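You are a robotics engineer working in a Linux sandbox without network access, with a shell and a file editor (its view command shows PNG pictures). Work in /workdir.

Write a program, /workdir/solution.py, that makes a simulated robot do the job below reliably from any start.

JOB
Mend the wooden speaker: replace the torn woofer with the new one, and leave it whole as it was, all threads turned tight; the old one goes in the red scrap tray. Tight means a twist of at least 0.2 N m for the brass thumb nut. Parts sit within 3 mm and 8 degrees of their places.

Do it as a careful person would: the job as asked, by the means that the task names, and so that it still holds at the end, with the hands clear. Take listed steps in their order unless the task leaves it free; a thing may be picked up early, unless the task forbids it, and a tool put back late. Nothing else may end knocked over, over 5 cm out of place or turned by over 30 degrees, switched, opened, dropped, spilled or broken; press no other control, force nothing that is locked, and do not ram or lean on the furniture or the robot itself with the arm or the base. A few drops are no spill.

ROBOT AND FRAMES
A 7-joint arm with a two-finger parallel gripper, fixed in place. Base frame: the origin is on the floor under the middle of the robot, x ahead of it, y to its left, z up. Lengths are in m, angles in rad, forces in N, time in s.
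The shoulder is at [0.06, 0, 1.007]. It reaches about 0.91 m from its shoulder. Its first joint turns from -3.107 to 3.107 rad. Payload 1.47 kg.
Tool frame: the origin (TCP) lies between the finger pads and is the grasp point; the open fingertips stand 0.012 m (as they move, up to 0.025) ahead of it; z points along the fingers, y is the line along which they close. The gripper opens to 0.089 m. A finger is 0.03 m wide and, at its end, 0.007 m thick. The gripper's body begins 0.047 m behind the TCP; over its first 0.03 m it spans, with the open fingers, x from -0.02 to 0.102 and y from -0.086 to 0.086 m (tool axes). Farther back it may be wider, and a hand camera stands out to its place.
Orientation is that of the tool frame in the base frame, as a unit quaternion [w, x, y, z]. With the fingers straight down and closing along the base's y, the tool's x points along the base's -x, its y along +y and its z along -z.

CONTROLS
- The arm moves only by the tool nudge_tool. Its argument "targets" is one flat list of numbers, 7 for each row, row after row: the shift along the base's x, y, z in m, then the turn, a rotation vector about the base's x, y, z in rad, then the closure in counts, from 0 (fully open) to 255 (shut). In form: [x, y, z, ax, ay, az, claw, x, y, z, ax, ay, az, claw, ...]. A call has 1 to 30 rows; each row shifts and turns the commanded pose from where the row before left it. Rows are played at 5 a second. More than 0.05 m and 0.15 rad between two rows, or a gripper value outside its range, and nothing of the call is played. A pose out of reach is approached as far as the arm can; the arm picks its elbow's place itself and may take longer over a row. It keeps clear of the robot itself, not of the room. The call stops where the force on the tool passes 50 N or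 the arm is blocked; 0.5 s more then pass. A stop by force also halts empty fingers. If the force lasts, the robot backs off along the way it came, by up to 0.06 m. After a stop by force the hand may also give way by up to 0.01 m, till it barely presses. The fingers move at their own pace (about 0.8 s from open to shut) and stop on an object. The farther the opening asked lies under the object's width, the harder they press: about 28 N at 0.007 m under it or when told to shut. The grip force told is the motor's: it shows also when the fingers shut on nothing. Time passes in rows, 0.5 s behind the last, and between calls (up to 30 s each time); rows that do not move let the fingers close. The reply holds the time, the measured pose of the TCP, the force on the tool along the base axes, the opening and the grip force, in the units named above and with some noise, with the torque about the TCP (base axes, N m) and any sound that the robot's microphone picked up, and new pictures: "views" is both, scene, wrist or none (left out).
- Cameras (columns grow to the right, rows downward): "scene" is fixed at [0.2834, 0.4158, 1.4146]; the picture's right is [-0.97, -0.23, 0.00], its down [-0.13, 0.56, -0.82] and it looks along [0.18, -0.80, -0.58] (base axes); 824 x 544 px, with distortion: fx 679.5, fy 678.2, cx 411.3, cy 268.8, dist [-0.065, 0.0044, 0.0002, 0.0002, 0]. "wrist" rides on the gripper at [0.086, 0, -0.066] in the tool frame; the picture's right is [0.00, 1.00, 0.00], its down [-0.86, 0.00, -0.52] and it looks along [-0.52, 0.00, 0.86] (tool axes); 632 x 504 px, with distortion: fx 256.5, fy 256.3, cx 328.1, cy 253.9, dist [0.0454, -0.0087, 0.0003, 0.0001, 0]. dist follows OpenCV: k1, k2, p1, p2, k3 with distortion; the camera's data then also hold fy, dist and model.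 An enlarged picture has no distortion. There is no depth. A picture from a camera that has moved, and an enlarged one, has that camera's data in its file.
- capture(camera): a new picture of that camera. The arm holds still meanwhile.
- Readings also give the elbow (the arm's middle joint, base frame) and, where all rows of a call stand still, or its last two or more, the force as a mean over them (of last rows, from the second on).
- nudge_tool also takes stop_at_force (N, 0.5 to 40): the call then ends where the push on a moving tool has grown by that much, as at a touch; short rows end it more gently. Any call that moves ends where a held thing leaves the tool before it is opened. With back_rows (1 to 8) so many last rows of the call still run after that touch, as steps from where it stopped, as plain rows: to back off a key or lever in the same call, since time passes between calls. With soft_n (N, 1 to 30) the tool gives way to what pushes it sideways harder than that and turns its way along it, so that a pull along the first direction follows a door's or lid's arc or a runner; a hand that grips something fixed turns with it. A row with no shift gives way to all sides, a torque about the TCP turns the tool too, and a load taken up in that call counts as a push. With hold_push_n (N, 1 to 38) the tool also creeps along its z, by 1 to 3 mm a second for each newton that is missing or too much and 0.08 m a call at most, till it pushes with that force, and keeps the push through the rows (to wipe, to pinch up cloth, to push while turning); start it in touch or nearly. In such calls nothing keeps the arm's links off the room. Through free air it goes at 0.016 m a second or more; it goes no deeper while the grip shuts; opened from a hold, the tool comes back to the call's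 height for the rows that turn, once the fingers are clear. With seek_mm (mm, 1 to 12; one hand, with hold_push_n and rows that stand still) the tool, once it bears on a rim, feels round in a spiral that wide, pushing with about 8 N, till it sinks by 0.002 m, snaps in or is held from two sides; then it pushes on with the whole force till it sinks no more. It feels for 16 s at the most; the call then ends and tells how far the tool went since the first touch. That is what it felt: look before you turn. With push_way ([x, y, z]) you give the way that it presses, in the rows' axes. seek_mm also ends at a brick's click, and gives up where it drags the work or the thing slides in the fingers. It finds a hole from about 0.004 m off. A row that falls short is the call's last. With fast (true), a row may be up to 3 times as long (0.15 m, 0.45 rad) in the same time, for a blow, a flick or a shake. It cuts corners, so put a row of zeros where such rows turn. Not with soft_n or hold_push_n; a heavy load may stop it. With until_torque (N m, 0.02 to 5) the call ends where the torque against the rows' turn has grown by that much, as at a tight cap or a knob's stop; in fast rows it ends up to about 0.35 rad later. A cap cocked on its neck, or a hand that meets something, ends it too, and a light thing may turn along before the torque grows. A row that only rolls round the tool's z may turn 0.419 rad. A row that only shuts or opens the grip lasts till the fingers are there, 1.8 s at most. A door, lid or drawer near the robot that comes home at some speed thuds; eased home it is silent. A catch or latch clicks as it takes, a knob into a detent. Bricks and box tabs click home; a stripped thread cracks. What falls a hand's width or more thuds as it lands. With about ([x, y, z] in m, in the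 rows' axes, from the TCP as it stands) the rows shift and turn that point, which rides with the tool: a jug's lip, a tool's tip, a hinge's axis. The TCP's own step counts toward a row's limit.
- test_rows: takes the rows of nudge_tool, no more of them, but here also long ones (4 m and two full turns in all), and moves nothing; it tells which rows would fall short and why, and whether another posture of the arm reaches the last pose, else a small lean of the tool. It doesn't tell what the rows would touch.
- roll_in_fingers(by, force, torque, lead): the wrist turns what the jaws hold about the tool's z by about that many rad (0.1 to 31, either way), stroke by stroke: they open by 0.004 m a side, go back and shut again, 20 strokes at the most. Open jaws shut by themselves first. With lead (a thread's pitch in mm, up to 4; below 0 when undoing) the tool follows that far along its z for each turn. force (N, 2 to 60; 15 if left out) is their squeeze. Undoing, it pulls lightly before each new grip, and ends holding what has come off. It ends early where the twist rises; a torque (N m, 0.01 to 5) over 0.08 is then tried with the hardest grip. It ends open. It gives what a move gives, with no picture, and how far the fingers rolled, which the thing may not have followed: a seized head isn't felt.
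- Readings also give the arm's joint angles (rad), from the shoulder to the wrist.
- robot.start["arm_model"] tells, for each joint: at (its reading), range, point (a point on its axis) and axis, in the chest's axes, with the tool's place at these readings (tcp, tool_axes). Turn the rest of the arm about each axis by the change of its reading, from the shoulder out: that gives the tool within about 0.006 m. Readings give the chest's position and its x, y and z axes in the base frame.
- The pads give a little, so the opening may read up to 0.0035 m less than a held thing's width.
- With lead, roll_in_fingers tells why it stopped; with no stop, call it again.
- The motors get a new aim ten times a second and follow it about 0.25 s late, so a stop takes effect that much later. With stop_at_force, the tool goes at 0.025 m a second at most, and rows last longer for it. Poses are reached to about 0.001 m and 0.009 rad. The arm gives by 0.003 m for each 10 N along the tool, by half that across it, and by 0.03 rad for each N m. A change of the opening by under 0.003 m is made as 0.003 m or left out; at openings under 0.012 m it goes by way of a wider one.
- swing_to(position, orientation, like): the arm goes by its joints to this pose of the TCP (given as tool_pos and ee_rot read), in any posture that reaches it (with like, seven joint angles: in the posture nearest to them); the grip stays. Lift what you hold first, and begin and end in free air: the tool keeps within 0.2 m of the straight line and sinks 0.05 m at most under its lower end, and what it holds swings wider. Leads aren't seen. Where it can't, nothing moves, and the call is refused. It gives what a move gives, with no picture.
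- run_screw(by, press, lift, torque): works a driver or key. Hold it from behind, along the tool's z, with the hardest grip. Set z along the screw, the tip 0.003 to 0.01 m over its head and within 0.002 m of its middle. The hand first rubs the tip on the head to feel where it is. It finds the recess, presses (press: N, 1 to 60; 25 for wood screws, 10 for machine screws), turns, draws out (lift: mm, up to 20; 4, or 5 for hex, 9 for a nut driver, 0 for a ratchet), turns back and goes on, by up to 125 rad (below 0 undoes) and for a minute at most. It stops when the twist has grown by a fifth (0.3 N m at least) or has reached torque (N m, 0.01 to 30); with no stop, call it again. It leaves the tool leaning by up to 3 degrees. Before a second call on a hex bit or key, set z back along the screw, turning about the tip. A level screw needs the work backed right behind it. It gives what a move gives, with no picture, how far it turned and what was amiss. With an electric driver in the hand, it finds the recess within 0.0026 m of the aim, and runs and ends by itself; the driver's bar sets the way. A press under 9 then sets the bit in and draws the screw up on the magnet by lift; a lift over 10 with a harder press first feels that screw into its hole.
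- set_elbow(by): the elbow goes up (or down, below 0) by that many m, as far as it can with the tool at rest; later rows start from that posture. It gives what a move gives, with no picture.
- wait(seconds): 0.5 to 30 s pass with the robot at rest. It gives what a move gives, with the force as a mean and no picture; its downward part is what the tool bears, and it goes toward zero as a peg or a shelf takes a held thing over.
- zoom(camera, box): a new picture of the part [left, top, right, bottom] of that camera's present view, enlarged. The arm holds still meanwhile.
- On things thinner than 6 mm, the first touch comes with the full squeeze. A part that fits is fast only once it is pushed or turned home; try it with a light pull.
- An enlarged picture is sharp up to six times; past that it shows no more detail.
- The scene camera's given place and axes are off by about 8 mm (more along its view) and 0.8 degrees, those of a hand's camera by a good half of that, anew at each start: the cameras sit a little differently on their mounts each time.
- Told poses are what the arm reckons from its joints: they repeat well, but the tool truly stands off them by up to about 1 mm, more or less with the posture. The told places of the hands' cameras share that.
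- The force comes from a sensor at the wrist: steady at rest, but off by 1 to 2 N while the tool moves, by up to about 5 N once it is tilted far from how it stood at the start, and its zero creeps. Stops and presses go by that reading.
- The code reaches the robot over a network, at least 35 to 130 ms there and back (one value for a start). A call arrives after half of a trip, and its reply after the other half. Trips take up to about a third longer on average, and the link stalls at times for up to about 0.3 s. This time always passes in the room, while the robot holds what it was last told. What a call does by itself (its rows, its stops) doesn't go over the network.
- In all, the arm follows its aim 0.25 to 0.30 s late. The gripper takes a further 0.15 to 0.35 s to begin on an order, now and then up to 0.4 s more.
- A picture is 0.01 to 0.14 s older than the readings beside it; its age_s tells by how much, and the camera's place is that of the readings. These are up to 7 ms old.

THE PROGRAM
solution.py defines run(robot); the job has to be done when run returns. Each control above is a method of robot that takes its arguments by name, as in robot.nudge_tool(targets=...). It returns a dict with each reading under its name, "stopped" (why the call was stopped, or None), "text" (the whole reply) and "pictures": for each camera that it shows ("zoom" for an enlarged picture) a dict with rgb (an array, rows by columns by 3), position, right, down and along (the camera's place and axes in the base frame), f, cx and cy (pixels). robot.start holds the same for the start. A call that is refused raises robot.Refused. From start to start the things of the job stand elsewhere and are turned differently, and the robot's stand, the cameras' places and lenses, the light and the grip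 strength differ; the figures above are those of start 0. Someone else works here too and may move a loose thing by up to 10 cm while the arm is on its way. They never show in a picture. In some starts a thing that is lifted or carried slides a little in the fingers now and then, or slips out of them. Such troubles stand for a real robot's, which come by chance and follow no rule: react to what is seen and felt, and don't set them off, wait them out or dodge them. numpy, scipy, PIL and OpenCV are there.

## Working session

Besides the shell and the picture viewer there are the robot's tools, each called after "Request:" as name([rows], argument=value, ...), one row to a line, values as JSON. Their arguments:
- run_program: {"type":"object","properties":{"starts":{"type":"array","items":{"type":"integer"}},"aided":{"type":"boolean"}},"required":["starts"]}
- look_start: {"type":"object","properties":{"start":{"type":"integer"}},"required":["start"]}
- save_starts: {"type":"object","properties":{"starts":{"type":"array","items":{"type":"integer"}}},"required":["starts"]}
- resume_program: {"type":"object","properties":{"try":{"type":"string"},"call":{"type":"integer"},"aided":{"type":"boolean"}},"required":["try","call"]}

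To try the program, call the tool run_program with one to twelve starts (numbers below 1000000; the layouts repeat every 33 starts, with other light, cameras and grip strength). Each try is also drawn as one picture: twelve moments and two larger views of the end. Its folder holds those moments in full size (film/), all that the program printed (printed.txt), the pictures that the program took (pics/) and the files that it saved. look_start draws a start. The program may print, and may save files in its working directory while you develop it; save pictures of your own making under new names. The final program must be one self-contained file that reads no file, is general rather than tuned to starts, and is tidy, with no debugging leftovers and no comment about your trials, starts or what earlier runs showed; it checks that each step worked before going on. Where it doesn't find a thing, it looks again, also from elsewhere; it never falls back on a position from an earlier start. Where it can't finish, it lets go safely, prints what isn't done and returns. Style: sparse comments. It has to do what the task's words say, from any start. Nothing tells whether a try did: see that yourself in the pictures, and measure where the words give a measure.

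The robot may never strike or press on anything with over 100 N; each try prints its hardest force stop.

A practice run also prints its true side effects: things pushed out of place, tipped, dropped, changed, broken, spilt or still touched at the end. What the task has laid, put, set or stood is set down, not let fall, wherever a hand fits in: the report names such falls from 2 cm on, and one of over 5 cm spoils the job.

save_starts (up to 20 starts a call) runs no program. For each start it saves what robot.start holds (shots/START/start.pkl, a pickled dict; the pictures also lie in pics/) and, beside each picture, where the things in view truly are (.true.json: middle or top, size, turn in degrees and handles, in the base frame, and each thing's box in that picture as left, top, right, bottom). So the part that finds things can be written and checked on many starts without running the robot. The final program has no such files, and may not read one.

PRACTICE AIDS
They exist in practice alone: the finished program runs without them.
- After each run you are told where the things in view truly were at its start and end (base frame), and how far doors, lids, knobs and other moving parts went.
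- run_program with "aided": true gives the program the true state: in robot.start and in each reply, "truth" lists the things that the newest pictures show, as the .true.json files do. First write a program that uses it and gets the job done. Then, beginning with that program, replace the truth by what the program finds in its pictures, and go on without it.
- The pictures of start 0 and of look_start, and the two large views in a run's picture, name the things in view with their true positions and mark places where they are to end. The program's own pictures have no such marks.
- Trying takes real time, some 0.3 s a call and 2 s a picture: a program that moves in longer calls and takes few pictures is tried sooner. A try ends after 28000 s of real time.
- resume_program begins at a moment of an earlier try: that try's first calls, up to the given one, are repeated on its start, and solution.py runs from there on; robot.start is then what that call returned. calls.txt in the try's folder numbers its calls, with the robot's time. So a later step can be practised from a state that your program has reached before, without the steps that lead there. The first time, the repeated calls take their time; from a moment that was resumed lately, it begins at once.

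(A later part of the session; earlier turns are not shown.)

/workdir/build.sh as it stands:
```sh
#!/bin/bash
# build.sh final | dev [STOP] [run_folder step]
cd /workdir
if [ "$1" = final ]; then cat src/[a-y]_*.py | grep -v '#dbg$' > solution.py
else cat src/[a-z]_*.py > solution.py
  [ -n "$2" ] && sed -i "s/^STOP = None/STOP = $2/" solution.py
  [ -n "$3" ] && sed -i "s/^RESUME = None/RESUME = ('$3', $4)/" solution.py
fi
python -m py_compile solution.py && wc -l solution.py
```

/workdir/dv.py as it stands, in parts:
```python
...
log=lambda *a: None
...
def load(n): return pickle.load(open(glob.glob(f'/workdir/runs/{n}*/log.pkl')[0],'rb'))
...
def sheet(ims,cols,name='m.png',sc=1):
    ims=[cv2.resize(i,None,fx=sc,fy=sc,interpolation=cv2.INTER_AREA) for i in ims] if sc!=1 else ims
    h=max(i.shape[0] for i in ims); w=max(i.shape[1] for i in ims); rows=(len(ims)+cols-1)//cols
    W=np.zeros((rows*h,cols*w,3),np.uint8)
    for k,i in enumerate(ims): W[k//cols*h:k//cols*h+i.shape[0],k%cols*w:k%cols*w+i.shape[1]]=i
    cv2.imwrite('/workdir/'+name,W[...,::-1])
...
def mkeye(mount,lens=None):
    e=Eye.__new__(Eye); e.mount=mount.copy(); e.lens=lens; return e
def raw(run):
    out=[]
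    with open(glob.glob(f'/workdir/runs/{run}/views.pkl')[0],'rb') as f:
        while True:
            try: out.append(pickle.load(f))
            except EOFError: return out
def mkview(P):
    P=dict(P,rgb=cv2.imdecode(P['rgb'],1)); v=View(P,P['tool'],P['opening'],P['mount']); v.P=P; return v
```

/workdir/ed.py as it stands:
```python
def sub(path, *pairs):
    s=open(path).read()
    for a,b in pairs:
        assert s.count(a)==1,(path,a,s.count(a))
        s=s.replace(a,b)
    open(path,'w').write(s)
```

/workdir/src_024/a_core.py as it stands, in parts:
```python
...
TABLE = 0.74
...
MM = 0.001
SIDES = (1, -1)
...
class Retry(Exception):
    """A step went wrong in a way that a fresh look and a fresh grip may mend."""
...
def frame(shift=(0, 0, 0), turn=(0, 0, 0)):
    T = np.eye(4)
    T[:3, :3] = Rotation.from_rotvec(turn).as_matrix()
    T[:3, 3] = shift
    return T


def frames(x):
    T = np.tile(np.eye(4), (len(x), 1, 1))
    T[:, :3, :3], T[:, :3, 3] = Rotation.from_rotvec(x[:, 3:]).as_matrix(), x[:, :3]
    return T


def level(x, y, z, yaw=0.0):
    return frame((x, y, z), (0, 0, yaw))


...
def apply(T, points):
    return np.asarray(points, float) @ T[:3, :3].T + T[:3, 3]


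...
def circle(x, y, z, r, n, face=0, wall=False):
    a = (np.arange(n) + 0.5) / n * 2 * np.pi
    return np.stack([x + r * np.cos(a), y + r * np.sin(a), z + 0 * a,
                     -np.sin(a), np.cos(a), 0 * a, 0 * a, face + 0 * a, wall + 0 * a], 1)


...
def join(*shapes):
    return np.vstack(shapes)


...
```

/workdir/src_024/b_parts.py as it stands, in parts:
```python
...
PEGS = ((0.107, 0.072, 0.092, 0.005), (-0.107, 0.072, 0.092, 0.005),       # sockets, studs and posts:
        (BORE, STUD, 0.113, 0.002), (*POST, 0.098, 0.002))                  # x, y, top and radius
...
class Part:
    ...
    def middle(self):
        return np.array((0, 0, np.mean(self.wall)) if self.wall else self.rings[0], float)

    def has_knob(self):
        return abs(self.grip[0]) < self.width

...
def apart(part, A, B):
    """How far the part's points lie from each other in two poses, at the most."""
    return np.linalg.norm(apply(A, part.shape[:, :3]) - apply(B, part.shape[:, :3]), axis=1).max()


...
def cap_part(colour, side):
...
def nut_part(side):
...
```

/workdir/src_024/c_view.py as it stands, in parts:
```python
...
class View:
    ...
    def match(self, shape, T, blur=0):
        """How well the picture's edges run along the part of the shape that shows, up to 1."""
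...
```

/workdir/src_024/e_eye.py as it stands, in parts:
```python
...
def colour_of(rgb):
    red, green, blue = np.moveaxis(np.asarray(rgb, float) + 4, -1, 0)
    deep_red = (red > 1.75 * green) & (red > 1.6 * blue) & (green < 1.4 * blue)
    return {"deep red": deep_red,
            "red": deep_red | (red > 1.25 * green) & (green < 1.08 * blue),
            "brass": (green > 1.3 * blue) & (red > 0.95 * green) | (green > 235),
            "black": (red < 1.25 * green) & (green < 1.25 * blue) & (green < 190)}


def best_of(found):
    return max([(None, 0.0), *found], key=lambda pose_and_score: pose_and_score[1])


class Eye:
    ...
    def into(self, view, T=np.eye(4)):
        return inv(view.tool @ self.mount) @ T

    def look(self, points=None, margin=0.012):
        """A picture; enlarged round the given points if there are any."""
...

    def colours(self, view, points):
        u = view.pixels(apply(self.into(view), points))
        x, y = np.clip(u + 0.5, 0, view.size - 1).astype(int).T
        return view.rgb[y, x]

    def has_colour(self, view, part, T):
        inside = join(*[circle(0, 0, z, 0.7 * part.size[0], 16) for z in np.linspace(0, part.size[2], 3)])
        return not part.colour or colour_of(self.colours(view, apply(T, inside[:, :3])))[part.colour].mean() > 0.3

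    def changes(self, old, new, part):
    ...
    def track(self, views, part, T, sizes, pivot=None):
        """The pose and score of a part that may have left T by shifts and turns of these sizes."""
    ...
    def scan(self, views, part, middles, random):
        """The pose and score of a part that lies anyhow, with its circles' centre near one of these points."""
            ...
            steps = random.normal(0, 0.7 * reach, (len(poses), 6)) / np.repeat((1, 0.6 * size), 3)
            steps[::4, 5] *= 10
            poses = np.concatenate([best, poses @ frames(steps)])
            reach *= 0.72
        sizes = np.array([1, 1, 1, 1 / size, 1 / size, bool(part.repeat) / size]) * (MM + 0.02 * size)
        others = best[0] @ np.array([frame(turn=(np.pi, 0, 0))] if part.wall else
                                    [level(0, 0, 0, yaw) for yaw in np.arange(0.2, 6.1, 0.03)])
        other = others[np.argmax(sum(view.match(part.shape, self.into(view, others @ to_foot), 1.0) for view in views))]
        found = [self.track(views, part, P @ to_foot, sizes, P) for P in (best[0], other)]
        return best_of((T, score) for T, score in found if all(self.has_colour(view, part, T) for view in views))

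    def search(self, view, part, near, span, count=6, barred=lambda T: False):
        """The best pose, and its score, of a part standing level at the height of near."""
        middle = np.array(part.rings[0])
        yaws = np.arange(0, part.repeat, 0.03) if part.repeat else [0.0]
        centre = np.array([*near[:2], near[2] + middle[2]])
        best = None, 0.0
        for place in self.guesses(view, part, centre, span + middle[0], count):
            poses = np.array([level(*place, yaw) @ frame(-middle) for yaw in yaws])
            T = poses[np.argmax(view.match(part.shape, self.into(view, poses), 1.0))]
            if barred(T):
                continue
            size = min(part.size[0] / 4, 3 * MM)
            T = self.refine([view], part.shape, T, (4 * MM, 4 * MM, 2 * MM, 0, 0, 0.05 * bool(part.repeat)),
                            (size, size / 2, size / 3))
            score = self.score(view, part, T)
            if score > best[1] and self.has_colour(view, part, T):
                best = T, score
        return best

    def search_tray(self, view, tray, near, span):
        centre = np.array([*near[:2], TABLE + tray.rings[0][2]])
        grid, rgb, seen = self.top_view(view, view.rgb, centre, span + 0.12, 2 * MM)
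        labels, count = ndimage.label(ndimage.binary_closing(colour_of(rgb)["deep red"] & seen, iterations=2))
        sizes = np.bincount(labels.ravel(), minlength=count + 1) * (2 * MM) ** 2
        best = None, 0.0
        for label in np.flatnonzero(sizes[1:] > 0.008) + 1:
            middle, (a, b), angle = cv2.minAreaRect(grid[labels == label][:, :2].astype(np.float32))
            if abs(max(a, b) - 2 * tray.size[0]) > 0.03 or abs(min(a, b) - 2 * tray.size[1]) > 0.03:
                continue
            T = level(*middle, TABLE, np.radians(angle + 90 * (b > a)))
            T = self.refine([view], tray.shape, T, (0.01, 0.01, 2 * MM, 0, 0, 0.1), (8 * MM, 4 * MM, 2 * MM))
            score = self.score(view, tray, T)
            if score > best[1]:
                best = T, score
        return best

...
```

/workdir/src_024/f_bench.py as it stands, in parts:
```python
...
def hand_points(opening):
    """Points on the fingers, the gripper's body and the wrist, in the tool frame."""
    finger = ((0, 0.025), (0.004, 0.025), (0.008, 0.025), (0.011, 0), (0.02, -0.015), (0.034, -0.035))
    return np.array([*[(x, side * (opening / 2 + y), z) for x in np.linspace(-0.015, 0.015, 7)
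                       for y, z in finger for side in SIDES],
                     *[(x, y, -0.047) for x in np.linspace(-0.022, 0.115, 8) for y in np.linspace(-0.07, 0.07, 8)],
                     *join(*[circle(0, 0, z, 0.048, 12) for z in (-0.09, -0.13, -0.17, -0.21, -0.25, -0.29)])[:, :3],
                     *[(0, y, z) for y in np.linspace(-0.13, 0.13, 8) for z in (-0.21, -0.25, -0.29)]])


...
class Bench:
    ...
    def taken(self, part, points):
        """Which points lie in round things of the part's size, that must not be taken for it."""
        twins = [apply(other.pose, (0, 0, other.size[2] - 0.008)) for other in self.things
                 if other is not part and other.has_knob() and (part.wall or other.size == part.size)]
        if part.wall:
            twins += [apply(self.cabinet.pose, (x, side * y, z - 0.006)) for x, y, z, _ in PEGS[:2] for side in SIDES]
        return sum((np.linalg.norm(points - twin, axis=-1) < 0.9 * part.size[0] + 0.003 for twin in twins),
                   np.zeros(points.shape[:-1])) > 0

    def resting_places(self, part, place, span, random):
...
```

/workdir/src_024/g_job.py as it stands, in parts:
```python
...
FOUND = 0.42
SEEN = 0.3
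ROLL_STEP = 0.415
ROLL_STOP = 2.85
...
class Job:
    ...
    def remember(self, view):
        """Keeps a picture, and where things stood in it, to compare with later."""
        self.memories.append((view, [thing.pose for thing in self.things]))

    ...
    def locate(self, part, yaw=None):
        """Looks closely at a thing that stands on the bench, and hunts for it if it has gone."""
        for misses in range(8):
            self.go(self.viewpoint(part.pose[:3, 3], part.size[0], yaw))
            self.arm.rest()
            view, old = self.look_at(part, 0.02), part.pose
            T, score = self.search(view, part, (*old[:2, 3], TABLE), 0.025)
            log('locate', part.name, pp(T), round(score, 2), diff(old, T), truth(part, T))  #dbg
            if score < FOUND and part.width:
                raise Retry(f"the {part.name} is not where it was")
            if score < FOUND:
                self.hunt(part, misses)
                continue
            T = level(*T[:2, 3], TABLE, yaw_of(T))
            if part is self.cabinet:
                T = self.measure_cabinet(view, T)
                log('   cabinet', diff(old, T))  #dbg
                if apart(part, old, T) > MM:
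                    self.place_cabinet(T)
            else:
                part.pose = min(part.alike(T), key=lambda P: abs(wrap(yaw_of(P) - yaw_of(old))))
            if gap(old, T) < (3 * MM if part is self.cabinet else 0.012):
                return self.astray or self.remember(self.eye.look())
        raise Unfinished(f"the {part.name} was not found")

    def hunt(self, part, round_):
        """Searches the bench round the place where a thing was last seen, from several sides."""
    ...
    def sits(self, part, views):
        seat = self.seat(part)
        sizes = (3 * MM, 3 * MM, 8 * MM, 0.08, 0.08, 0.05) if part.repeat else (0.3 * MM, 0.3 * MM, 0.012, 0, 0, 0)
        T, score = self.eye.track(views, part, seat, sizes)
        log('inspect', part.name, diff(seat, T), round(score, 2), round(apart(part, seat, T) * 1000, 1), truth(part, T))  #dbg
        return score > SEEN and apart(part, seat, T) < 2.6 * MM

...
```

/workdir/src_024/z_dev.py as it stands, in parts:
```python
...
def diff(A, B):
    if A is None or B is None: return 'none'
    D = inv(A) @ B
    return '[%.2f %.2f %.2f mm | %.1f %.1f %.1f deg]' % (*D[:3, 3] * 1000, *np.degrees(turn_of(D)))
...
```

```bash
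cd /workdir && grep -B6 'black cap is not where' runs/024_start71/log.txt | cut -c1-200; for r in runs/02[0234]*; do grep -h 'last look\| locate \|inspect\| hold ' $r/log.txt | sed "s|^|$(basename $r) |"; done > all.txt; python - <<'E'
import re,collections,numpy as np
D=collections.defaultdict(list)
for l in open('/workdir/all.txt'):
    m=re.match(r'(\S+)\s+(\d+)\s+\d+ (last look|locate|inspect|hold) ([a-z ]+?) (?:none|[\[(].*?[\])]) (\S+)',l)
    if m: D[m[3],m[4]].append((float(m[5]),m[1][4:],m[2]))
for k in sorted(D):
    v=sorted(D[k]); print(k,len(v),'med %.2f'%v[len(v)//2][0],[(a,b[5:]+':'+c) for a,b,c in v[:5]])
E
```

```text
 530  1076 lower 22 [-0.07 -0.22 -0.1 ] w0.0160 F[-0.4 -0.1  0.5] T[ 0.06 -0.07  0.01] j7 0.71 heard: snap | stopped in row 10: FORCE
 533  1080 inspect red cap [-0.14 -0.27 0.27 mm | -0.0 0.0 0.0 deg] 0.56 0.4 true-est [-0.04 -0.17 -0.27] yaw -4.4 tilt 0
 533  1080 == step 16 put_on black cap
 536  1084 locate cabinet (0.5726 0.0894 0.7399 y-38.9 t0.0) 0.72 [-0.07 -0.23 -0.10 mm | 0.0 0.0 -0.2 deg] true-est [-0.56 -0.45 -0.4 ] yaw -0.1 tilt 0
 536  1084    cabinet [-0.22 -0.35 0.16 mm | 0.0 -0.0 0.0 deg]
 540  1092 locate black cap (0.4318 0.1952 0.7403 y-0.0 t0.0) 0.41 [-1.01 -1.50 0.34 mm | 0.0 0.0 -130.0 deg] true-est [-0.8  -0.19 -1.34] yaw 148.0 tilt 0
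 540  1092 RETRY the black cap is not where it was w0.0220 F[0.1 0.  0. ] T[0.02 0.01 0.  ] j7 -2.15 
('hold', 'black cap') 40 med 0.66 [(0.13, '71:687'), (0.56, '18:78'), (0.56, '36:89'), (0.61, '78:508'), (0.62, '24:443')]
('hold', 'clamp ring') 35 med 0.66 [(0.6, '37:302'), (0.6, '76:208'), (0.6, '79:317'), (0.61, '36:242'), (0.61, '38:540')]
('hold', 'new woofer') 33 med 0.72 [(0.62, '36:256'), (0.63, '79:283'), (0.65, '36:338'), (0.65, '37:393'), (0.65, '76:266')]
('hold', 'red cap') 41 med 0.65 [(0.59, '36:454'), (0.6, '24:416'), (0.6, '36:429'), (0.6, '36:433'), (0.61, '36:446')]
('hold', 'thumb nut') 88 med 0.72 [(0.27, '39:184'), (0.38, '39:580'), (0.57, '36:432'), (0.61, '77:353'), (0.63, '36:302')]
('hold', 'torn woofer') 17 med 0.72 [(0.63, '79:223'), (0.67, '37:324'), (0.68, '35:218'), (0.69, '38:472'), (0.7, '18:219')]
('hold', 'wire guard') 33 med 0.55 [(0.51, '2:42'), (0.51, '37:1077'), (0.51, '75:44'), (0.52, '34:501'), (0.53, '18:523')]
('inspect', 'black cap') 15 med 0.50 [(0.23, '39:866'), (0.27, '37:1040'), (0.42, '37:1053'), (0.45, '18:507'), (0.48, '79:989')]
('inspect', 'clamp ring') 17 med 0.75 [(0.68, '38:548'), (0.69, '76:326'), (0.7, '36:288'), (0.7, '36:408'), (0.7, '37:475')]
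('inspect', 'new woofer') 17 med 0.70 [(0.65, '35:298'), (0.65, '79:293'), (0.67, '36:375'), (0.68, '18:270'), (0.68, '36:266')]
('inspect', 'red cap') 15 med 0.55 [(0.29, '37:993'), (0.37, '37:1006'), (0.43, '39:832'), (0.45, '36:464'), (0.49, '79:951')]
('inspect', 'thumb nut') 92 med 0.50 [(0.14, '79:517'), (0.17, '37:836'), (0.18, '79:833'), (0.19, '69:503'), (0.19, '79:820')]
('inspect', 'wire guard') 13 med 0.57 [(0.53, '78:550'), (0.55, '76:568'), (0.55, '79:1024'), (0.56, '18:530'), (0.56, '37:1084')]
('last look', 'black cap') 35 med 0.55 [(0.1, '36:470'), (0.4, '76:514'), (0.45, '18:70'), (0.48, '38:76'), (0.49, '36:71')]
('last look', 'clamp ring') 35 med 0.71 [(0.64, '37:412'), (0.64, '37:457'), (0.66, '36:272'), (0.66, '38:532'), (0.66, '76:305')]
('last look', 'new woofer') 35 med 0.77 [(-0.0, '37:348'), (0.03, '35:231'), (0.63, '8:233'), (0.67, '71:243'), (0.67, '77:250')]
('last look', 'red cap') 35 med 0.58 [(0.49, '36:53'), (0.5, '24:57'), (0.51, '37:972'), (0.53, '24:407'), (0.53, '76:481')]
('last look', 'thumb nut') 127 med 0.66 [(0.5, '36:88'), (0.55, '36:100'), (0.55, '71:98'), (0.57, '76:152'), (0.57, '79:769')]
('last look', 'torn woofer') 17 med 0.66 [(0.61, '77:219'), (0.62, '79:216'), (0.64, '36:205'), (0.65, '34:204'), (0.65, '35:211')]
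('last look', 'wire guard') 33 med 0.56 [(0.52, '75:36'), (0.52, '76:38'), (0.53, '38:34'), (0.54, '36:34'), (0.54, '36:37')]
('locate', 'black cap') 17 med 0.65 [(0.41, '71:540'), (0.53, '76:508'), (0.54, '38:282'), (0.55, '18:486'), (0.59, '24:429')]
('locate', 'cabinet') 297 med 0.74 [(0.6, '79:32'), (0.61, '18:31'), (0.61, '38:30'), (0.62, '38:30'), (0.62, '76:31')]
('locate', 'clamp ring') 18 med 0.85 [(0.78, '79:300'), (0.79, '38:529'), (0.8, '36:269'), (0.8, '36:382'), (0.81, '37:408')]
('locate', 'new woofer') 35 med 0.85 [(0.79, '79:243'), (0.8, '79:270'), (0.82, '35:228'), (0.82, '76:254'), (0.82, '76:273')]
('locate', 'red cap') 15 med 0.74 [(0.68, '37:968'), (0.71, '78:461'), (0.72, '35:458'), (0.72, '39:807'), (0.73, '24:404')]
('locate', 'scrap tray') 27 med 0.70 [(0.52, '69:234'), (0.56, '39:362'), (0.56, '71:231'), (0.57, '78:227'), (0.57, '79:234')]
('locate', 'thumb nut') 53 med 0.87 [(0.0, '77:394'), (0.05, '2:187'), (0.08, '38:653'), (0.09, '38:551'), (0.14, '2:224')]
('locate', 'torn woofer') 17 med 0.85 [(0.66, '76:241'), (0.83, '79:230'), (0.84, '36:220'), (0.84, '36:277'), (0.84, '37:331')]
('locate', 'wire guard') 13 med 0.63 [(0.59, '39:886'), (0.61, '34:489'), (0.61, '37:1060'), (0.62, '71:768'), (0.62, '73:524')]
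```

```bash
cd /workdir && cat a.txt b.txt; cat > t24.py <<'E'
from dv import *
import sys
mk={'red cap':lambda:cap_part('red',-1),'black cap':lambda:cap_part('black',1),'thumb nut':lambda:nut_part(1)}
E=pickle.load(open('ex_a.pkl','rb'))+pickle.load(open('ex_b.pkl','rb'))
rows=[]
for d in E:
    W=[mkview(P) for P in d['P']]; p=mk[d['name']](); e=mkeye(W[0].P['mount']); T=d['T']
    f={}
    C=[e.into(v,T) for v in W]
    m=np.array([v.match(p.solid,c) for v,c in zip(W,C)]); f['mean']=m.mean(); f['min']=m.min()
    S=np.array([frame((.003*np.cos(a),.003*np.sin(a),0)) for a in np.arange(0,6.28,.2)])
    sh=np.array([v.match(p.solid,S@c).max() for v,c in zip(W,C)]); f['con']=(m-sh).mean()
    # own fit per view, sideways only
    G=np.array([frame((x*MM,y*MM,0)) for x in np.arange(-1,1.01,.2) for y in np.arange(-1,1.01,.2)])
    b=np.array([v.match(p.solid,G@c).max() for v,c in zip(W,C)]); f['free']=b.mean(); f['freemin']=b.min(); f['freecon']=(b-sh).mean()
    f['ppm']=np.mean([MM*v.focal[0]/np.linalg.norm(c[:3,3]) for v,c in zip(W,C)])
    rows.append((d['name'],d['run'],d['call'],d['err'],d['tilt'],f))
pickle.dump(rows,open('rows.pkl','wb'))
for name in mk:
    R=[r for r in rows if r[0]==name]; pos=[r for r in R if r[3]<.003]; neg=[r for r in R if r[3]>.01]
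    print(name,len(pos),len(neg),len(R))
    for k in R[0][5] if R else []:
        print('  ',k,'pos',np.sort([r[5][k] for r in pos])[:6].round(2),'med %.2f'%np.median([r[5][k] for r in pos]),'neg',np.sort([r[5][k] for r in neg])[::-1][:6].round(2))
E
python t24.py
```

```text
022_start36 16
022_start38 32
023_start36 133
023_start37 148
023_start39 162
024_start71 171
023_start38 52
024_start75 64
024_start77 73
024_start79 96
red cap 4 0 4
   mean pos [0.57 0.62 0.63 0.63] med 0.63 neg []
   min pos [0.44 0.56 0.57 0.61] med 0.57 neg []
   con pos [0.25 0.27 0.3  0.32] med 0.29 neg []
   free pos [0.63 0.65 0.65 0.66] med 0.65 neg []
   freemin pos [0.59 0.61 0.62 0.63] med 0.62 neg []
   freecon pos [0.3  0.32 0.32 0.33] med 0.32 neg []
   ppm pos [3.33 3.36 3.49 3.54] med 3.42 neg []
black cap 16 20 36
   mean pos [0.4  0.41 0.43 0.46 0.47 0.49] med 0.54 neg [0.37 0.35 0.34 0.34 0.34 0.33]
   min pos [0.27 0.29 0.35 0.35 0.38 0.38] med 0.42 neg [0.33 0.31 0.3  0.3  0.3  0.28]
   con pos [0.13 0.13 0.16 0.16 0.17 0.2 ] med 0.22 neg [0.24 0.21 0.18 0.18 0.17 0.16]
   free pos [0.48 0.48 0.5  0.52 0.53 0.53] med 0.59 neg [0.38 0.38 0.37 0.36 0.35 0.35]
   freemin pos [0.41 0.43 0.47 0.47 0.47 0.47] med 0.53 neg [0.35 0.32 0.32 0.32 0.31 0.31]
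   freecon pos [0.18 0.21 0.21 0.23 0.25 0.25] med 0.26 neg [0.25 0.22 0.21 0.2  0.2  0.19]
   ppm pos [3.25 3.26 3.31 3.33 3.37 3.39] med 3.43 neg [7.11 7.1  7.08 7.08 7.08 7.08]
thumb nut 58 169 227
   mean pos [0.32 0.32 0.33 0.34 0.35 0.35] med 0.42 neg [0.43 0.42 0.41 0.41 0.4  0.4 ]
   min pos [0.2  0.21 0.21 0.23 0.23 0.24] med 0.35 neg [0.38 0.3  0.29 0.28 0.27 0.26]
   con pos [0.19 0.2  0.2  0.21 0.21 0.21] med 0.27 neg [0.05 0.04 0.04 0.04 0.03 0.03]
   free pos [0.35 0.38 0.38 0.38 0.38 0.38] med 0.46 neg [0.45 0.44 0.44 0.44 0.43 0.43]
   freemin pos [0.28 0.28 0.28 0.29 0.29 0.29] med 0.43 neg [0.4  0.3  0.3  0.29 0.29 0.28]
   freecon pos [0.23 0.23 0.23 0.24 0.25 0.27] med 0.30 neg [0.12 0.1  0.08 0.07 0.07 0.07]
   ppm pos [1.89 2.65 2.75 2.92 2.92 2.92] med 3.09 neg [4.63 4.43 4.4  4.14 4.04 4.04]
```

```bash
cd /workdir && python - <<'E'
import pickle,numpy as np
rows=pickle.load(open('rows.pkl','rb'))
for r in rows:
    if r[0]=='black cap': print(r[1][4:],r[2],'%.3f'%r[3],r[4],' '.join('%s %.2f'%kv for kv in r[5].items()))
for name in ('black cap','thumb nut'):
    R=[r for r in rows if r[0]==name]
    for w in (.4,.6,.8):
      for a,b in (('mean','con'),('free','freecon')):
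        s=lambda r:r[5][a]*(1-w)+w*r[5][b]
        print(name,w,a,np.sort([s(r) for r in R if r[3]<.003])[:4].round(2),np.sort([s(r) for r in R if r[3]>.01])[::-1][:4].round(2))
E
```

```text
start36 512 0.346 0 mean 0.31 min 0.22 con 0.15 free 0.33 freemin 0.22 freecon 0.16 ppm 3.14
start36 532 0.790 0 mean 0.29 min 0.23 con 0.04 free 0.32 freemin 0.24 freecon 0.08 ppm 2.57
start36 589 0.203 0 mean 0.31 min 0.16 con 0.03 free 0.32 freemin 0.16 freecon 0.05 ppm 3.21
start36 598 0.201 0 mean 0.37 min 0.33 con 0.24 free 0.38 freemin 0.35 freecon 0.25 ppm 7.01
start36 618 0.201 0 mean 0.32 min 0.17 con 0.04 free 0.35 freemin 0.18 freecon 0.06 ppm 2.95
start36 627 0.201 0 mean 0.33 min 0.30 con 0.18 free 0.34 freemin 0.31 freecon 0.20 ppm 7.08
start36 646 0.201 0 mean 0.33 min 0.28 con 0.13 free 0.35 freemin 0.31 freecon 0.15 ppm 2.83
start36 655 0.200 0 mean 0.31 min 0.27 con 0.18 free 0.35 freemin 0.32 freecon 0.22 ppm 7.11
start36 678 0.200 0 mean 0.33 min 0.28 con 0.14 free 0.36 freemin 0.32 freecon 0.17 ppm 2.84
start36 687 0.200 0 mean 0.29 min 0.22 con 0.15 free 0.34 freemin 0.29 freecon 0.20 ppm 7.08
start36 710 0.199 0 mean 0.32 min 0.19 con 0.02 free 0.33 freemin 0.20 freecon 0.03 ppm 2.95
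start36 719 0.199 0 mean 0.35 min 0.30 con 0.21 free 0.35 freemin 0.30 freecon 0.21 ppm 7.08
start36 743 0.200 0 mean 0.34 min 0.30 con 0.16 free 0.35 freemin 0.31 freecon 0.16 ppm 2.85
start36 752 0.200 0 mean 0.29 min 0.26 con 0.15 free 0.30 freemin 0.26 freecon 0.16 ppm 7.10
start36 771 0.199 0 mean 0.34 min 0.19 con 0.05 free 0.35 freemin 0.20 freecon 0.06 ppm 2.96
start36 780 0.199 0 mean 0.33 min 0.31 con 0.17 free 0.34 freemin 0.31 freecon 0.19 ppm 7.08
start71 552 0.001 0 mean 0.64 min 0.53 con 0.36 free 0.67 freemin 0.62 freecon 0.39 ppm 3.33
start71 561 0.001 0 mean 0.63 min 0.61 con 0.35 free 0.67 freemin 0.64 freecon 0.39 ppm 3.31
start71 603 0.160 90 mean 0.34 min 0.19 con 0.00 free 0.38 freemin 0.19 freecon 0.04 ppm 3.34
start71 631 0.002 90 mean 0.49 min 0.38 con 0.17 free 0.53 freemin 0.41 freecon 0.21 ppm 3.52
start71 640 0.001 90 mean 0.51 min 0.43 con 0.16 free 0.53 freemin 0.43 freecon 0.18 ppm 3.57
start71 661 0.001 90 mean 0.59 min 0.48 con 0.26 free 0.60 freemin 0.52 freecon 0.27 ppm 3.41
start71 670 0.001 90 mean 0.56 min 0.49 con 0.22 free 0.60 freemin 0.55 freecon 0.26 ppm 3.42
start71 704 0.001 0 mean 0.66 min 0.58 con 0.37 free 0.69 freemin 0.65 freecon 0.40 ppm 3.25
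start71 713 0.001 0 mean 0.59 min 0.44 con 0.30 free 0.68 freemin 0.65 freecon 0.39 ppm 3.26
start38 91 0.127 90 mean 0.29 min 0.13 con 0.04 free 0.35 freemin 0.25 freecon 0.09 ppm 4.60
start38 100 0.133 90 mean 0.33 min 0.16 con 0.01 free 0.35 freemin 0.17 freecon 0.03 ppm 3.70
start38 130 0.000 90 mean 0.41 min 0.29 con 0.13 free 0.52 freemin 0.47 freecon 0.25 ppm 3.47
start38 139 0.001 90 mean 0.40 min 0.35 con 0.13 free 0.48 freemin 0.47 freecon 0.21 ppm 3.48
start38 148 0.136 90 mean 0.33 min 0.20 con 0.12 free 0.37 freemin 0.32 freecon 0.16 ppm 3.54
start38 157 0.001 90 mean 0.46 min 0.41 con 0.22 free 0.50 freemin 0.47 freecon 0.26 ppm 3.43
start38 166 0.001 90 mean 0.43 min 0.35 con 0.20 free 0.48 freemin 0.47 freecon 0.25 ppm 3.48
start38 222 0.001 90 mean 0.55 min 0.50 con 0.23 free 0.58 freemin 0.56 freecon 0.26 ppm 3.44
start38 231 0.001 90 mean 0.47 min 0.38 con 0.16 free 0.54 freemin 0.51 freecon 0.23 ppm 3.52
start38 254 0.001 0 mean 0.53 min 0.27 con 0.26 free 0.66 freemin 0.64 freecon 0.39 ppm 3.39
start38 263 0.001 0 mean 0.55 min 0.38 con 0.26 free 0.66 freemin 0.64 freecon 0.37 ppm 3.37
black cap 0.4 mean [0.29 0.3  0.34 0.35] [0.32 0.3  0.27 0.27]
black cap 0.4 free [0.37 0.38 0.39 0.4 ] [0.32 0.3  0.3  0.29]
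black cap 0.6 mean [0.24 0.24 0.29 0.29] [0.29 0.27 0.24 0.23]
black cap 0.6 free [0.32 0.32 0.34 0.34] [0.3  0.27 0.27 0.26]
black cap 0.8 mean [0.18 0.19 0.22 0.23] [0.27 0.24 0.21 0.21]
black cap 0.8 free [0.25 0.26 0.27 0.29] [0.27 0.25 0.24 0.23]
thumb nut 0.4 mean [0.28 0.28 0.29 0.29] [0.26 0.25 0.25 0.25]
thumb nut 0.4 free [0.31 0.33 0.34 0.34] [0.29 0.29 0.29 0.28]
thumb nut 0.6 mean [0.25 0.26 0.26 0.26] [0.18 0.17 0.17 0.17]
thumb nut 0.6 free [0.29 0.31 0.31 0.31] [0.23 0.22 0.21 0.21]
thumb nut 0.8 mean [0.22 0.24 0.24 0.24] [0.1  0.1  0.1  0.09]
thumb nut 0.8 free [0.27 0.27 0.27 0.28] [0.18 0.15 0.15 0.14]
```

```bash
cd /workdir && python - <<'E'
from dv import *
R=raw('024_start77')
for P in R:
    if P['call'] in (394,400,397):
        v=mkview(P); print(P['call'],v.rgb[252-30,316-20],v.rgb[252+15,316],v.rgb.reshape(-1,3).max(0),np.percentile(v.rgb.reshape(-1,3),[50,99],axis=0))
ims=[]
for run,c in (('024_start71',540),('023_start39',866),('023_start37',1040),('023_start37',993),('024_start69',503),('024_start69',234),('023_start39',184),('024_start76',514)):
    P=min(raw(run),key=lambda P:abs(P['call']-c)); ims.append(mkview(P).rgb)
sheet(ims,4,sc=.6)
E
```

```text
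394 [204 212 220] [92 66 26] [223 218 222] [[136. 118. 100.]
 [205. 213. 220.]]
397 [121 101  33] [144 120  37] [235 217 224] [[122. 104.  76.]
 [193. 189. 191.]]
400 [174 159 145] [109  80  31] [217 209 215] [[167. 147. 127.]
 [197. 205. 207.]]
```

View /workdir/m.png

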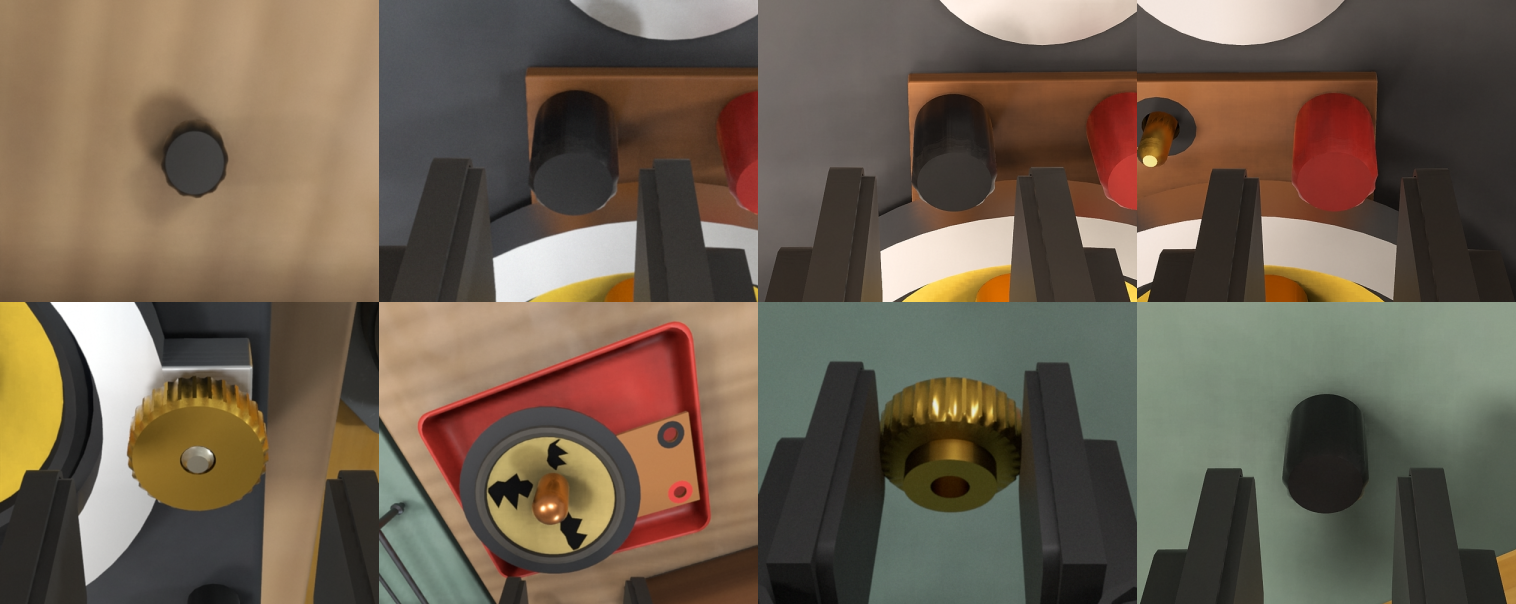

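```bash
cd /workdir && python - <<'E'
from ed import sub
sub('src/e_eye.py',
('''    return {"deep red": deep_red,
            "red": deep_red | (red > 1.25 * green) & (green < 1.08 * blue),
            "brass": (green > 1.3 * blue) & (red > 0.95 * green) | (green > 235),
            "black": (red < 1.25 * green) & (green < 1.25 * blue) & (green < 190)}''',
'''    glare = (green > 180) & (blue > 0.85 * red) | (green > 235)
    return {"deep red": deep_red,
            "red": glare | deep_red | (red > 1.25 * green) & (green < 1.08 * blue),
            "brass": glare | (green > 1.3 * blue) & (red > 0.95 * green),
            "black": glare | (red < 1.25 * green) & (green < 1.25 * blue)}'''),
('''    def colours(self, view, points):''',
'''    def distinctness(self, view, part, T):
        """A small part's score, less what it would score on the clutter beside it."""
        near, beside = (view.match(part.shape, frames(np.pad(shifts, ((0, 0), (0, 4)))) @ self.into(view, T)).max()
                        for shifts in (np.mgrid[-5:6, -5:6].reshape(2, -1).T * 0.2 * MM,
                                       circle(0, 0, 0, 3 * MM, 32)[:, :2]))
        return 1.5 * near - beside

    def colours(self, view, points):'''),
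('''    def has_colour(self, view, part, T):
        inside = join(*[circle(0, 0, z, 0.7 * part.size[0], 16) for z in np.linspace(0, part.size[2], 3)])
        return not part.colour or colour_of(self.colours(view, apply(T, inside[:, :3])))[part.colour].mean() > 0.3
''','''    def has_colour(self, views, part, T):
        inside = join(*[circle(0, 0, z, 0.7 * part.size[0], 16) for z in np.linspace(0, part.size[2], 3)])
        return colour_of([self.colours(view, apply(T, inside[:, :3])) for view in views])[part.colour].mean() > 0.4
'''),
('''        return best_of((T, score) for T, score in found if all(self.has_colour(view, part, T) for view in views))
''','''        if part.wall:
            found = [(T, np.mean([self.distinctness(view, part, T) for view in views]))
                     for T, _ in found if self.has_colour(views, part, T)]
        return best_of(found)
'''),
('''            if score > best[1] and self.has_colour(view, part, T):''','''            if score > best[1]:'''))
sub('src/f_bench.py',
('''                     *[(0, y, z) for y in np.linspace(-0.13, 0.13, 8) for z in (-0.21, -0.25, -0.29)]])''',
 '''                     *product((-0.07, 0), np.linspace(-0.13, 0.13, 9), (-0.2, -0.23, -0.26, -0.29))])'''),
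('''        twins = [apply(other.pose, (0, 0, other.size[2] - 0.008)) for other in self.things
                 if other is not part and other.has_knob() and (part.wall or other.size == part.size)]
        if part.wall:
            twins += [apply(self.cabinet.pose, (x, side * y, z - 0.006)) for x, y, z, _ in PEGS[:2] for side in SIDES]
        return sum((np.linalg.norm(points - twin, axis=-1) < 0.9 * part.size[0] + 0.003 for twin in twins),
                   np.zeros(points.shape[:-1])) > 0
''','''        twins = [apply(other.pose, (0, 0, other.size[2] - 0.008)) for other in self.things
                 if other is not part and other.has_knob() and (part.wall or other.size == part.size)]
        if part.wall:
            twins += [apply(self.cabinet.pose, (x, side * y, z - 0.006)) for x, y, z, _ in PEGS[:2] for side in SIDES]
        reach = 0.009 if part.wall else 0.05
        return sum((np.linalg.norm(points - twin, axis=-1) < reach for twin in twins), np.zeros(points.shape[:-1])) > 0
'''))
sub('src/g_job.py',
('SEEN = 0.3\n','SEEN = 0.27\n'),
('''            if score < FOUND and part.width:
                raise Retry(f"the {part.name} is not where it was")
            if score < FOUND:
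                self.hunt(part, misses)
                continue
''','''            if score < (SEEN if part.wall else FOUND):
                if part.width:
                    raise Retry(f"the {part.name} is not where it was")
                self.hunt(part, misses)
                continue
'''),
('''                return self.astray or self.remember(self.eye.look())
''','''                if not self.astray:
                    self.remember(self.eye.look())
                return
'''),
('(0.3 * MM, 0.3 * MM, 0.012, 0, 0, 0)','(1.5 * MM, 1.5 * MM, 0.012, 0, 0, 0)'))
E
cat > t25.py <<'E'
# re-score the inspect views of small parts with the present sits()
from dv import *
import sys,re
mk={'red cap':lambda:cap_part('red',-1),'black cap':lambda:cap_part('black',1),'thumb nut':lambda:nut_part(1)}
key={'red cap':'red terminal cap','black cap':'black terminal cap','thumb nut':'brass thumb nut'}
for run in sys.argv[1:]:
    V={P['call']:P for P in raw(run)}; res=[]; last=-99; step=0
    for l in open(f'runs/{run}/log.txt'):
        m=re.search(r'== step (\d+)',l)
        if m: step=int(m[1])
        m=re.match(r'\s*(\d+)\s+\d+ inspect (red cap|black cap|thumb nut) \[.*?\] (\S+)',l)
        if not m: continue
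        c=int(m[1]); calls=[c] if c-last>14 or c-last<6 else sorted(k for k in V if k<=c)[-3:]; last=c
        W=[mkview(V[k]) for k in calls]; p=mk[m[2]](); e=mkeye(W[0].P['mount'])
        if m[2]=='thumb nut': p=nut_part(1 if step in (10,13) else -1)
        seat=W[0].P['cabinet']@p.seat
        T,s=e.track(W,p,seat,(1.5*MM,1.5*MM,.012,0,0,0))
        res.append('%s%d %.2f>%.2f %.1f'%(m[2][0],len(W),float(m[3]),s,apart(p,seat,T)*1000))
    print(run,' | '.join(res),flush=True)
E
export OMP_NUM_THREADS=1 OPENBLAS_NUM_THREADS=1; python t25.py 024_start79 023_start37 023_start39 024_start69 > a.txt & python t25.py 024_start71 024_start73 024_start76 024_start78 020_start18 022_start34 > b.txt; wait; cat a.txt b.txt
```

```text
024_start79 t1 0.53>0.61 0.8 | t1 0.32>0.52 1.6 | t3 0.59>0.37 1.5 | t3 0.23>0.37 1.2 | t3 0.29>0.35 1.3 | t1 0.25>0.71 1.2 | t3 0.14>0.37 1.0 | t1 0.29>0.72 1.2 | t3 0.26>0.39 0.9 | t1 0.35>0.69 0.9 | t3 0.20>0.43 1.2 | t3 0.29>0.37 0.9 | t1 0.26>0.65 1.2 | t3 0.23>0.47 1.0 | t1 0.19>0.67 1.3 | t3 0.18>0.29 1.1 | t1 0.20>0.66 1.2 | t3 0.26>0.32 0.9 | t1 0.23>0.66 1.2 | t3 0.44>0.44 0.4 | r1 0.49>0.50 0.3 | b1 0.48>0.49 0.3
023_start37 t1 0.42>0.59 0.9 | t1 0.41>0.58 1.1 | t3 0.23>0.36 0.8 | t3 0.32>0.42 0.8 | t3 0.17>0.39 0.8 | t3 0.40>0.49 0.8 | t3 0.23>0.30 1.2 | t3 0.37>0.45 0.8 | r1 0.29>0.62 1.1 | r3 0.37>0.54 0.8 | b1 0.27>0.55 0.9 | b3 0.42>0.54 0.8
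023_start39 t1 0.68>0.69 0.5 | t1 0.62>0.69 0.9 | t3 0.55>0.42 0.9 | t3 0.48>0.29 0.9 | t3 0.55>0.39 0.8 | r1 0.43>0.62 0.9 | b1 0.23>0.59 1.2 | b3 0.49>0.53 0.4
024_start69 t1 0.61>0.62 0.4 | t1 0.31>0.54 1.5 | t3 0.42>0.38 1.4 | t3 0.33>0.41 1.8 | t3 0.19>0.34 2.0 | t3 0.53>0.53 0.5 | r1 0.53>0.53 0.7 | b1 0.56>0.60 0.7
024_start71 t1 0.90>0.89 0.4 | t1 0.48>0.57 1.0 | t3 0.49>0.40 1.2 | t3 0.46>0.42 1.0 | t3 0.39>0.42 0.9 | r1 0.56>0.57 0.4 | b1 0.64>0.64 0.2
024_start73 t1 0.61>0.60 0.4 | t1 0.45>0.47 0.7 | t3 0.49>0.47 0.9 | t3 0.53>0.23 0.4 | t3 0.53>0.40 0.7 | r1 0.52>0.54 0.4 | b1 0.55>0.57 0.9
024_start76 t1 0.47>0.63 0.3 | t1 0.68>0.67 0.6 | t3 0.49>0.40 0.7 | t3 0.32>0.42 0.6 | t3 0.68>0.37 0.8 | r1 0.64>0.64 0.5 | b1 0.61>0.60 0.3
024_start78 t1 0.60>0.61 0.1 | t1 0.55>0.61 0.8 | t3 0.59>0.36 0.8 | t3 0.53>0.31 1.0 | t3 0.75>0.34 0.5 | r1 0.55>0.57 0.4 | b1 0.50>0.51 0.4
020_start18 t1 0.53>0.60 0.8 | t1 0.64>0.66 0.6 | t3 0.69>0.49 0.6 | t3 0.53>0.27 0.9 | t3 0.63>0.36 0.5 | r1 0.57>0.60 0.6 | b1 0.45>0.53 1.0
022_start34 t1 0.61>0.60 0.3 | t1 0.68>0.68 0.5 | t1 0.65>0.63 0.5 | t3 0.54>0.37 0.7 | t3 0.60>0.33 0.4 | r1 0.59>0.59 0.4 | b1 0.50>0.52 0.3
```

```bash
cd /workdir && python - <<'E'
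from ed import sub
sub('src/e_eye.py',
('''    def distinctness(self, view, part, T):
        """A small part's score, less what it would score on the clutter beside it."""
        near, beside = (view.match(part.shape, frames(np.pad(shifts, ((0, 0), (0, 4)))) @ self.into(view, T)).max()
                        for shifts in (np.mgrid[-5:6, -5:6].reshape(2, -1).T * 0.2 * MM,
                                       circle(0, 0, 0, 3 * MM, 32)[:, :2]))
        return 1.5 * near - beside
''','''    def rating(self, views, part, T):
        """The score in several pictures; for a small part, less what it would score on the clutter beside it."""
        def best(shifts):
            shifts = frames(np.pad(shifts, ((0, 0), (0, 4))))
            return np.mean([view.match(part.shape, shifts @ self.into(view, T)).max() for view in views])

        near = best(np.mgrid[-5:6, -5:6].reshape(2, -1).T * 0.2 * MM)
        return 1.5 * near - best(circle(0, 0, 0, 3 * MM, 32)[:, :2]) if part.wall else near
'''),
('''        found = [self.track(views, part, P @ to_foot, sizes, P) for P in (best[0], other)]
        if part.wall:
            found = [(T, np.mean([self.distinctness(view, part, T) for view in views]))
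                     for T, _ in found if self.has_colour(views, part, T)]
        return best_of(found)
''','''        found = [self.track(views, part, P @ to_foot, sizes, P)[0] for P in (best[0], other)]
        return best_of((T, self.rating(views, part, T)) for T in found if self.has_colour(views, part, T))
'''),
('''        return colour_of([self.colours(view, apply(T, inside[:, :3])) for view in views])[part.colour].mean() > 0.4
''','''        colours = colour_of([self.colours(view, apply(T, inside[:, :3])) for view in views])
        return not part.colour or colours[part.colour].mean() > 0.4
'''))
sub('src/g_job.py',
('''        return score > SEEN and apart(part, seat, T) < 2.6 * MM''','''        return self.eye.rating(views, part, T) > FOUND and apart(part, seat, T) < 2.6 * MM'''),
('''        T, score = self.eye.track(views, part, seat, sizes)
        log('inspect', part.name, diff(seat, T), round(score, 2),''','''        T, _ = self.eye.track(views, part, seat, sizes)
        log('inspect', part.name, diff(seat, T), round(_, 2), round(self.eye.rating(views, part, T), 2),'''))
sub('t25.py',("float(m[3]),s,","float(m[3]),e.rating(W,p,T),"))
E
cat > t26.py <<'E'
from dv import *
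import sys
mk={'red cap':lambda:cap_part('red',-1),'black cap':lambda:cap_part('black',1),'thumb nut':lambda:nut_part(1)}
key={'red cap':'red terminal cap','black cap':'black terminal cap','thumb nut':'brass thumb nut'}
rng=np.random.default_rng(2)
E=[d for d in pickle.load(open('ex_a.pkl','rb'))+pickle.load(open('ex_b.pkl','rb')) if d['err']<.003][::3]
R=raw('024_start77'); E.append(dict(P=[P for P in R if P['call'] in (400,403,406)],name='thumb nut',T=level(.746,-.025,.74),run='77',call=406)); del R
for d in E:
    W=[mkview(P) for P in d['P']]; p=mk[d['name']](); e=mkeye(W[0].P['mount']); c=apply(d['T'],p.middle()); N=100000
    lo,hi=(.07,.115) if c[2]>.8 else (.003,.02)
    M=np.hstack([c[:2]+rng.uniform(-.02,.02,2)+rng.uniform(-.05,.05,(N,2)),TABLE+rng.uniform(lo,hi,(N,1))])
    T,sc=e.scan(W,p,M,rng)
    print(d['run'][4:],d['call'],d['name'],'%.2f'%sc,T is not None and '%.1f'%(np.linalg.norm(apply(T,p.middle())-c)*1000),end=' | ',flush=True)
E
export OMP_NUM_THREADS=1 OPENBLAS_NUM_THREADS=1; python t25.py 024_start79 023_start37 024_start73 > a.txt & python t26.py > b.txt; wait; cat a.txt b.txt
```

```text
024_start79 t1 0.53>0.84 0.8 | t1 0.32>0.73 1.6 | t3 0.59>0.73 1.5 | t3 0.23>0.56 1.2 | t3 0.29>0.73 1.3 | t1 0.25>1.02 1.2 | t3 0.14>0.69 1.0 | t1 0.29>1.03 1.2 | t3 0.26>0.69 0.9 | t1 0.35>0.98 0.9 | t3 0.20>0.62 1.2 | t3 0.29>0.69 0.9 | t1 0.26>0.91 1.2 | t3 0.23>0.70 1.0 | t1 0.19>0.94 1.3 | t3 0.18>0.61 1.1 | t1 0.20>0.93 1.2 | t3 0.26>0.78 0.9 | t1 0.23>0.92 1.2 | t3 0.44>0.72 0.4 | r1 0.49>0.65 0.3 | b1 0.48>0.65 0.3
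023_start37 t1 0.42>0.82 0.9 | t1 0.41>0.81 1.1 | t3 0.23>0.70 0.8 | t3 0.32>0.69 0.8 | t3 0.17>0.54 0.8 | t3 0.40>0.75 0.8 | t3 0.23>0.50 1.2 | t3 0.37>0.64 0.8 | r1 0.29>0.74 1.1 | r3 0.37>0.69 0.8 | b1 0.27>0.64 0.9 | b3 0.42>0.67 0.8
024_start73 t1 0.61>0.84 0.4 | t1 0.45>0.65 0.7 | t3 0.49>0.64 0.9 | t3 0.53>0.47 0.4 | t3 0.53>0.54 0.7 | r1 0.52>0.67 0.4 | b1 0.55>0.71 0.9
start38 194 thumb nut 0.46 0.3 | start38 417 thumb nut 0.51 0.3 | start38 698 thumb nut 0.53 0.1 | start37 233 thumb nut 0.49 0.0 | start37 509 thumb nut 0.57 0.4 | start37 620 thumb nut 0.55 0.5 | start37 735 thumb nut 0.69 0.1 | start37 938 red cap 0.62 0.0 | start39 165 thumb nut 0.46 0.4 | start39 285 thumb nut 0.60 0.3 | start39 536 thumb nut 0.63 0.1 | start39 601 thumb nut 0.61 0.1 | start39 637 thumb nut 0.60 0.2 | start71 631 black cap 0.49 0.0 | start71 670 black cap 0.55 0.1 | start38 130 black cap 0.44 0.2 | start38 166 black cap 0.54 0.3 | start38 254 black cap 0.72 0.1 | start75 154 thumb nut 0.54 0.2 | start75 319 thumb nut 0.55 0.5 | start79 529 thumb nut 0.47 0.2 | start79 611 thumb nut 0.46 0.4 | start79 699 thumb nut 0.48 0.1 | start79 744 thumb nut 0.46 0.2 | start79 800 thumb nut 0.49 0.0 | start79 854 thumb nut 0.46 0.2 |  406 thumb nut 0.54 0.9 | 
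```

```bash
cd /workdir && rm -rf runs/023_start3[68]/pics && ./build.sh dev None
```

```text
1874 solution.py
```

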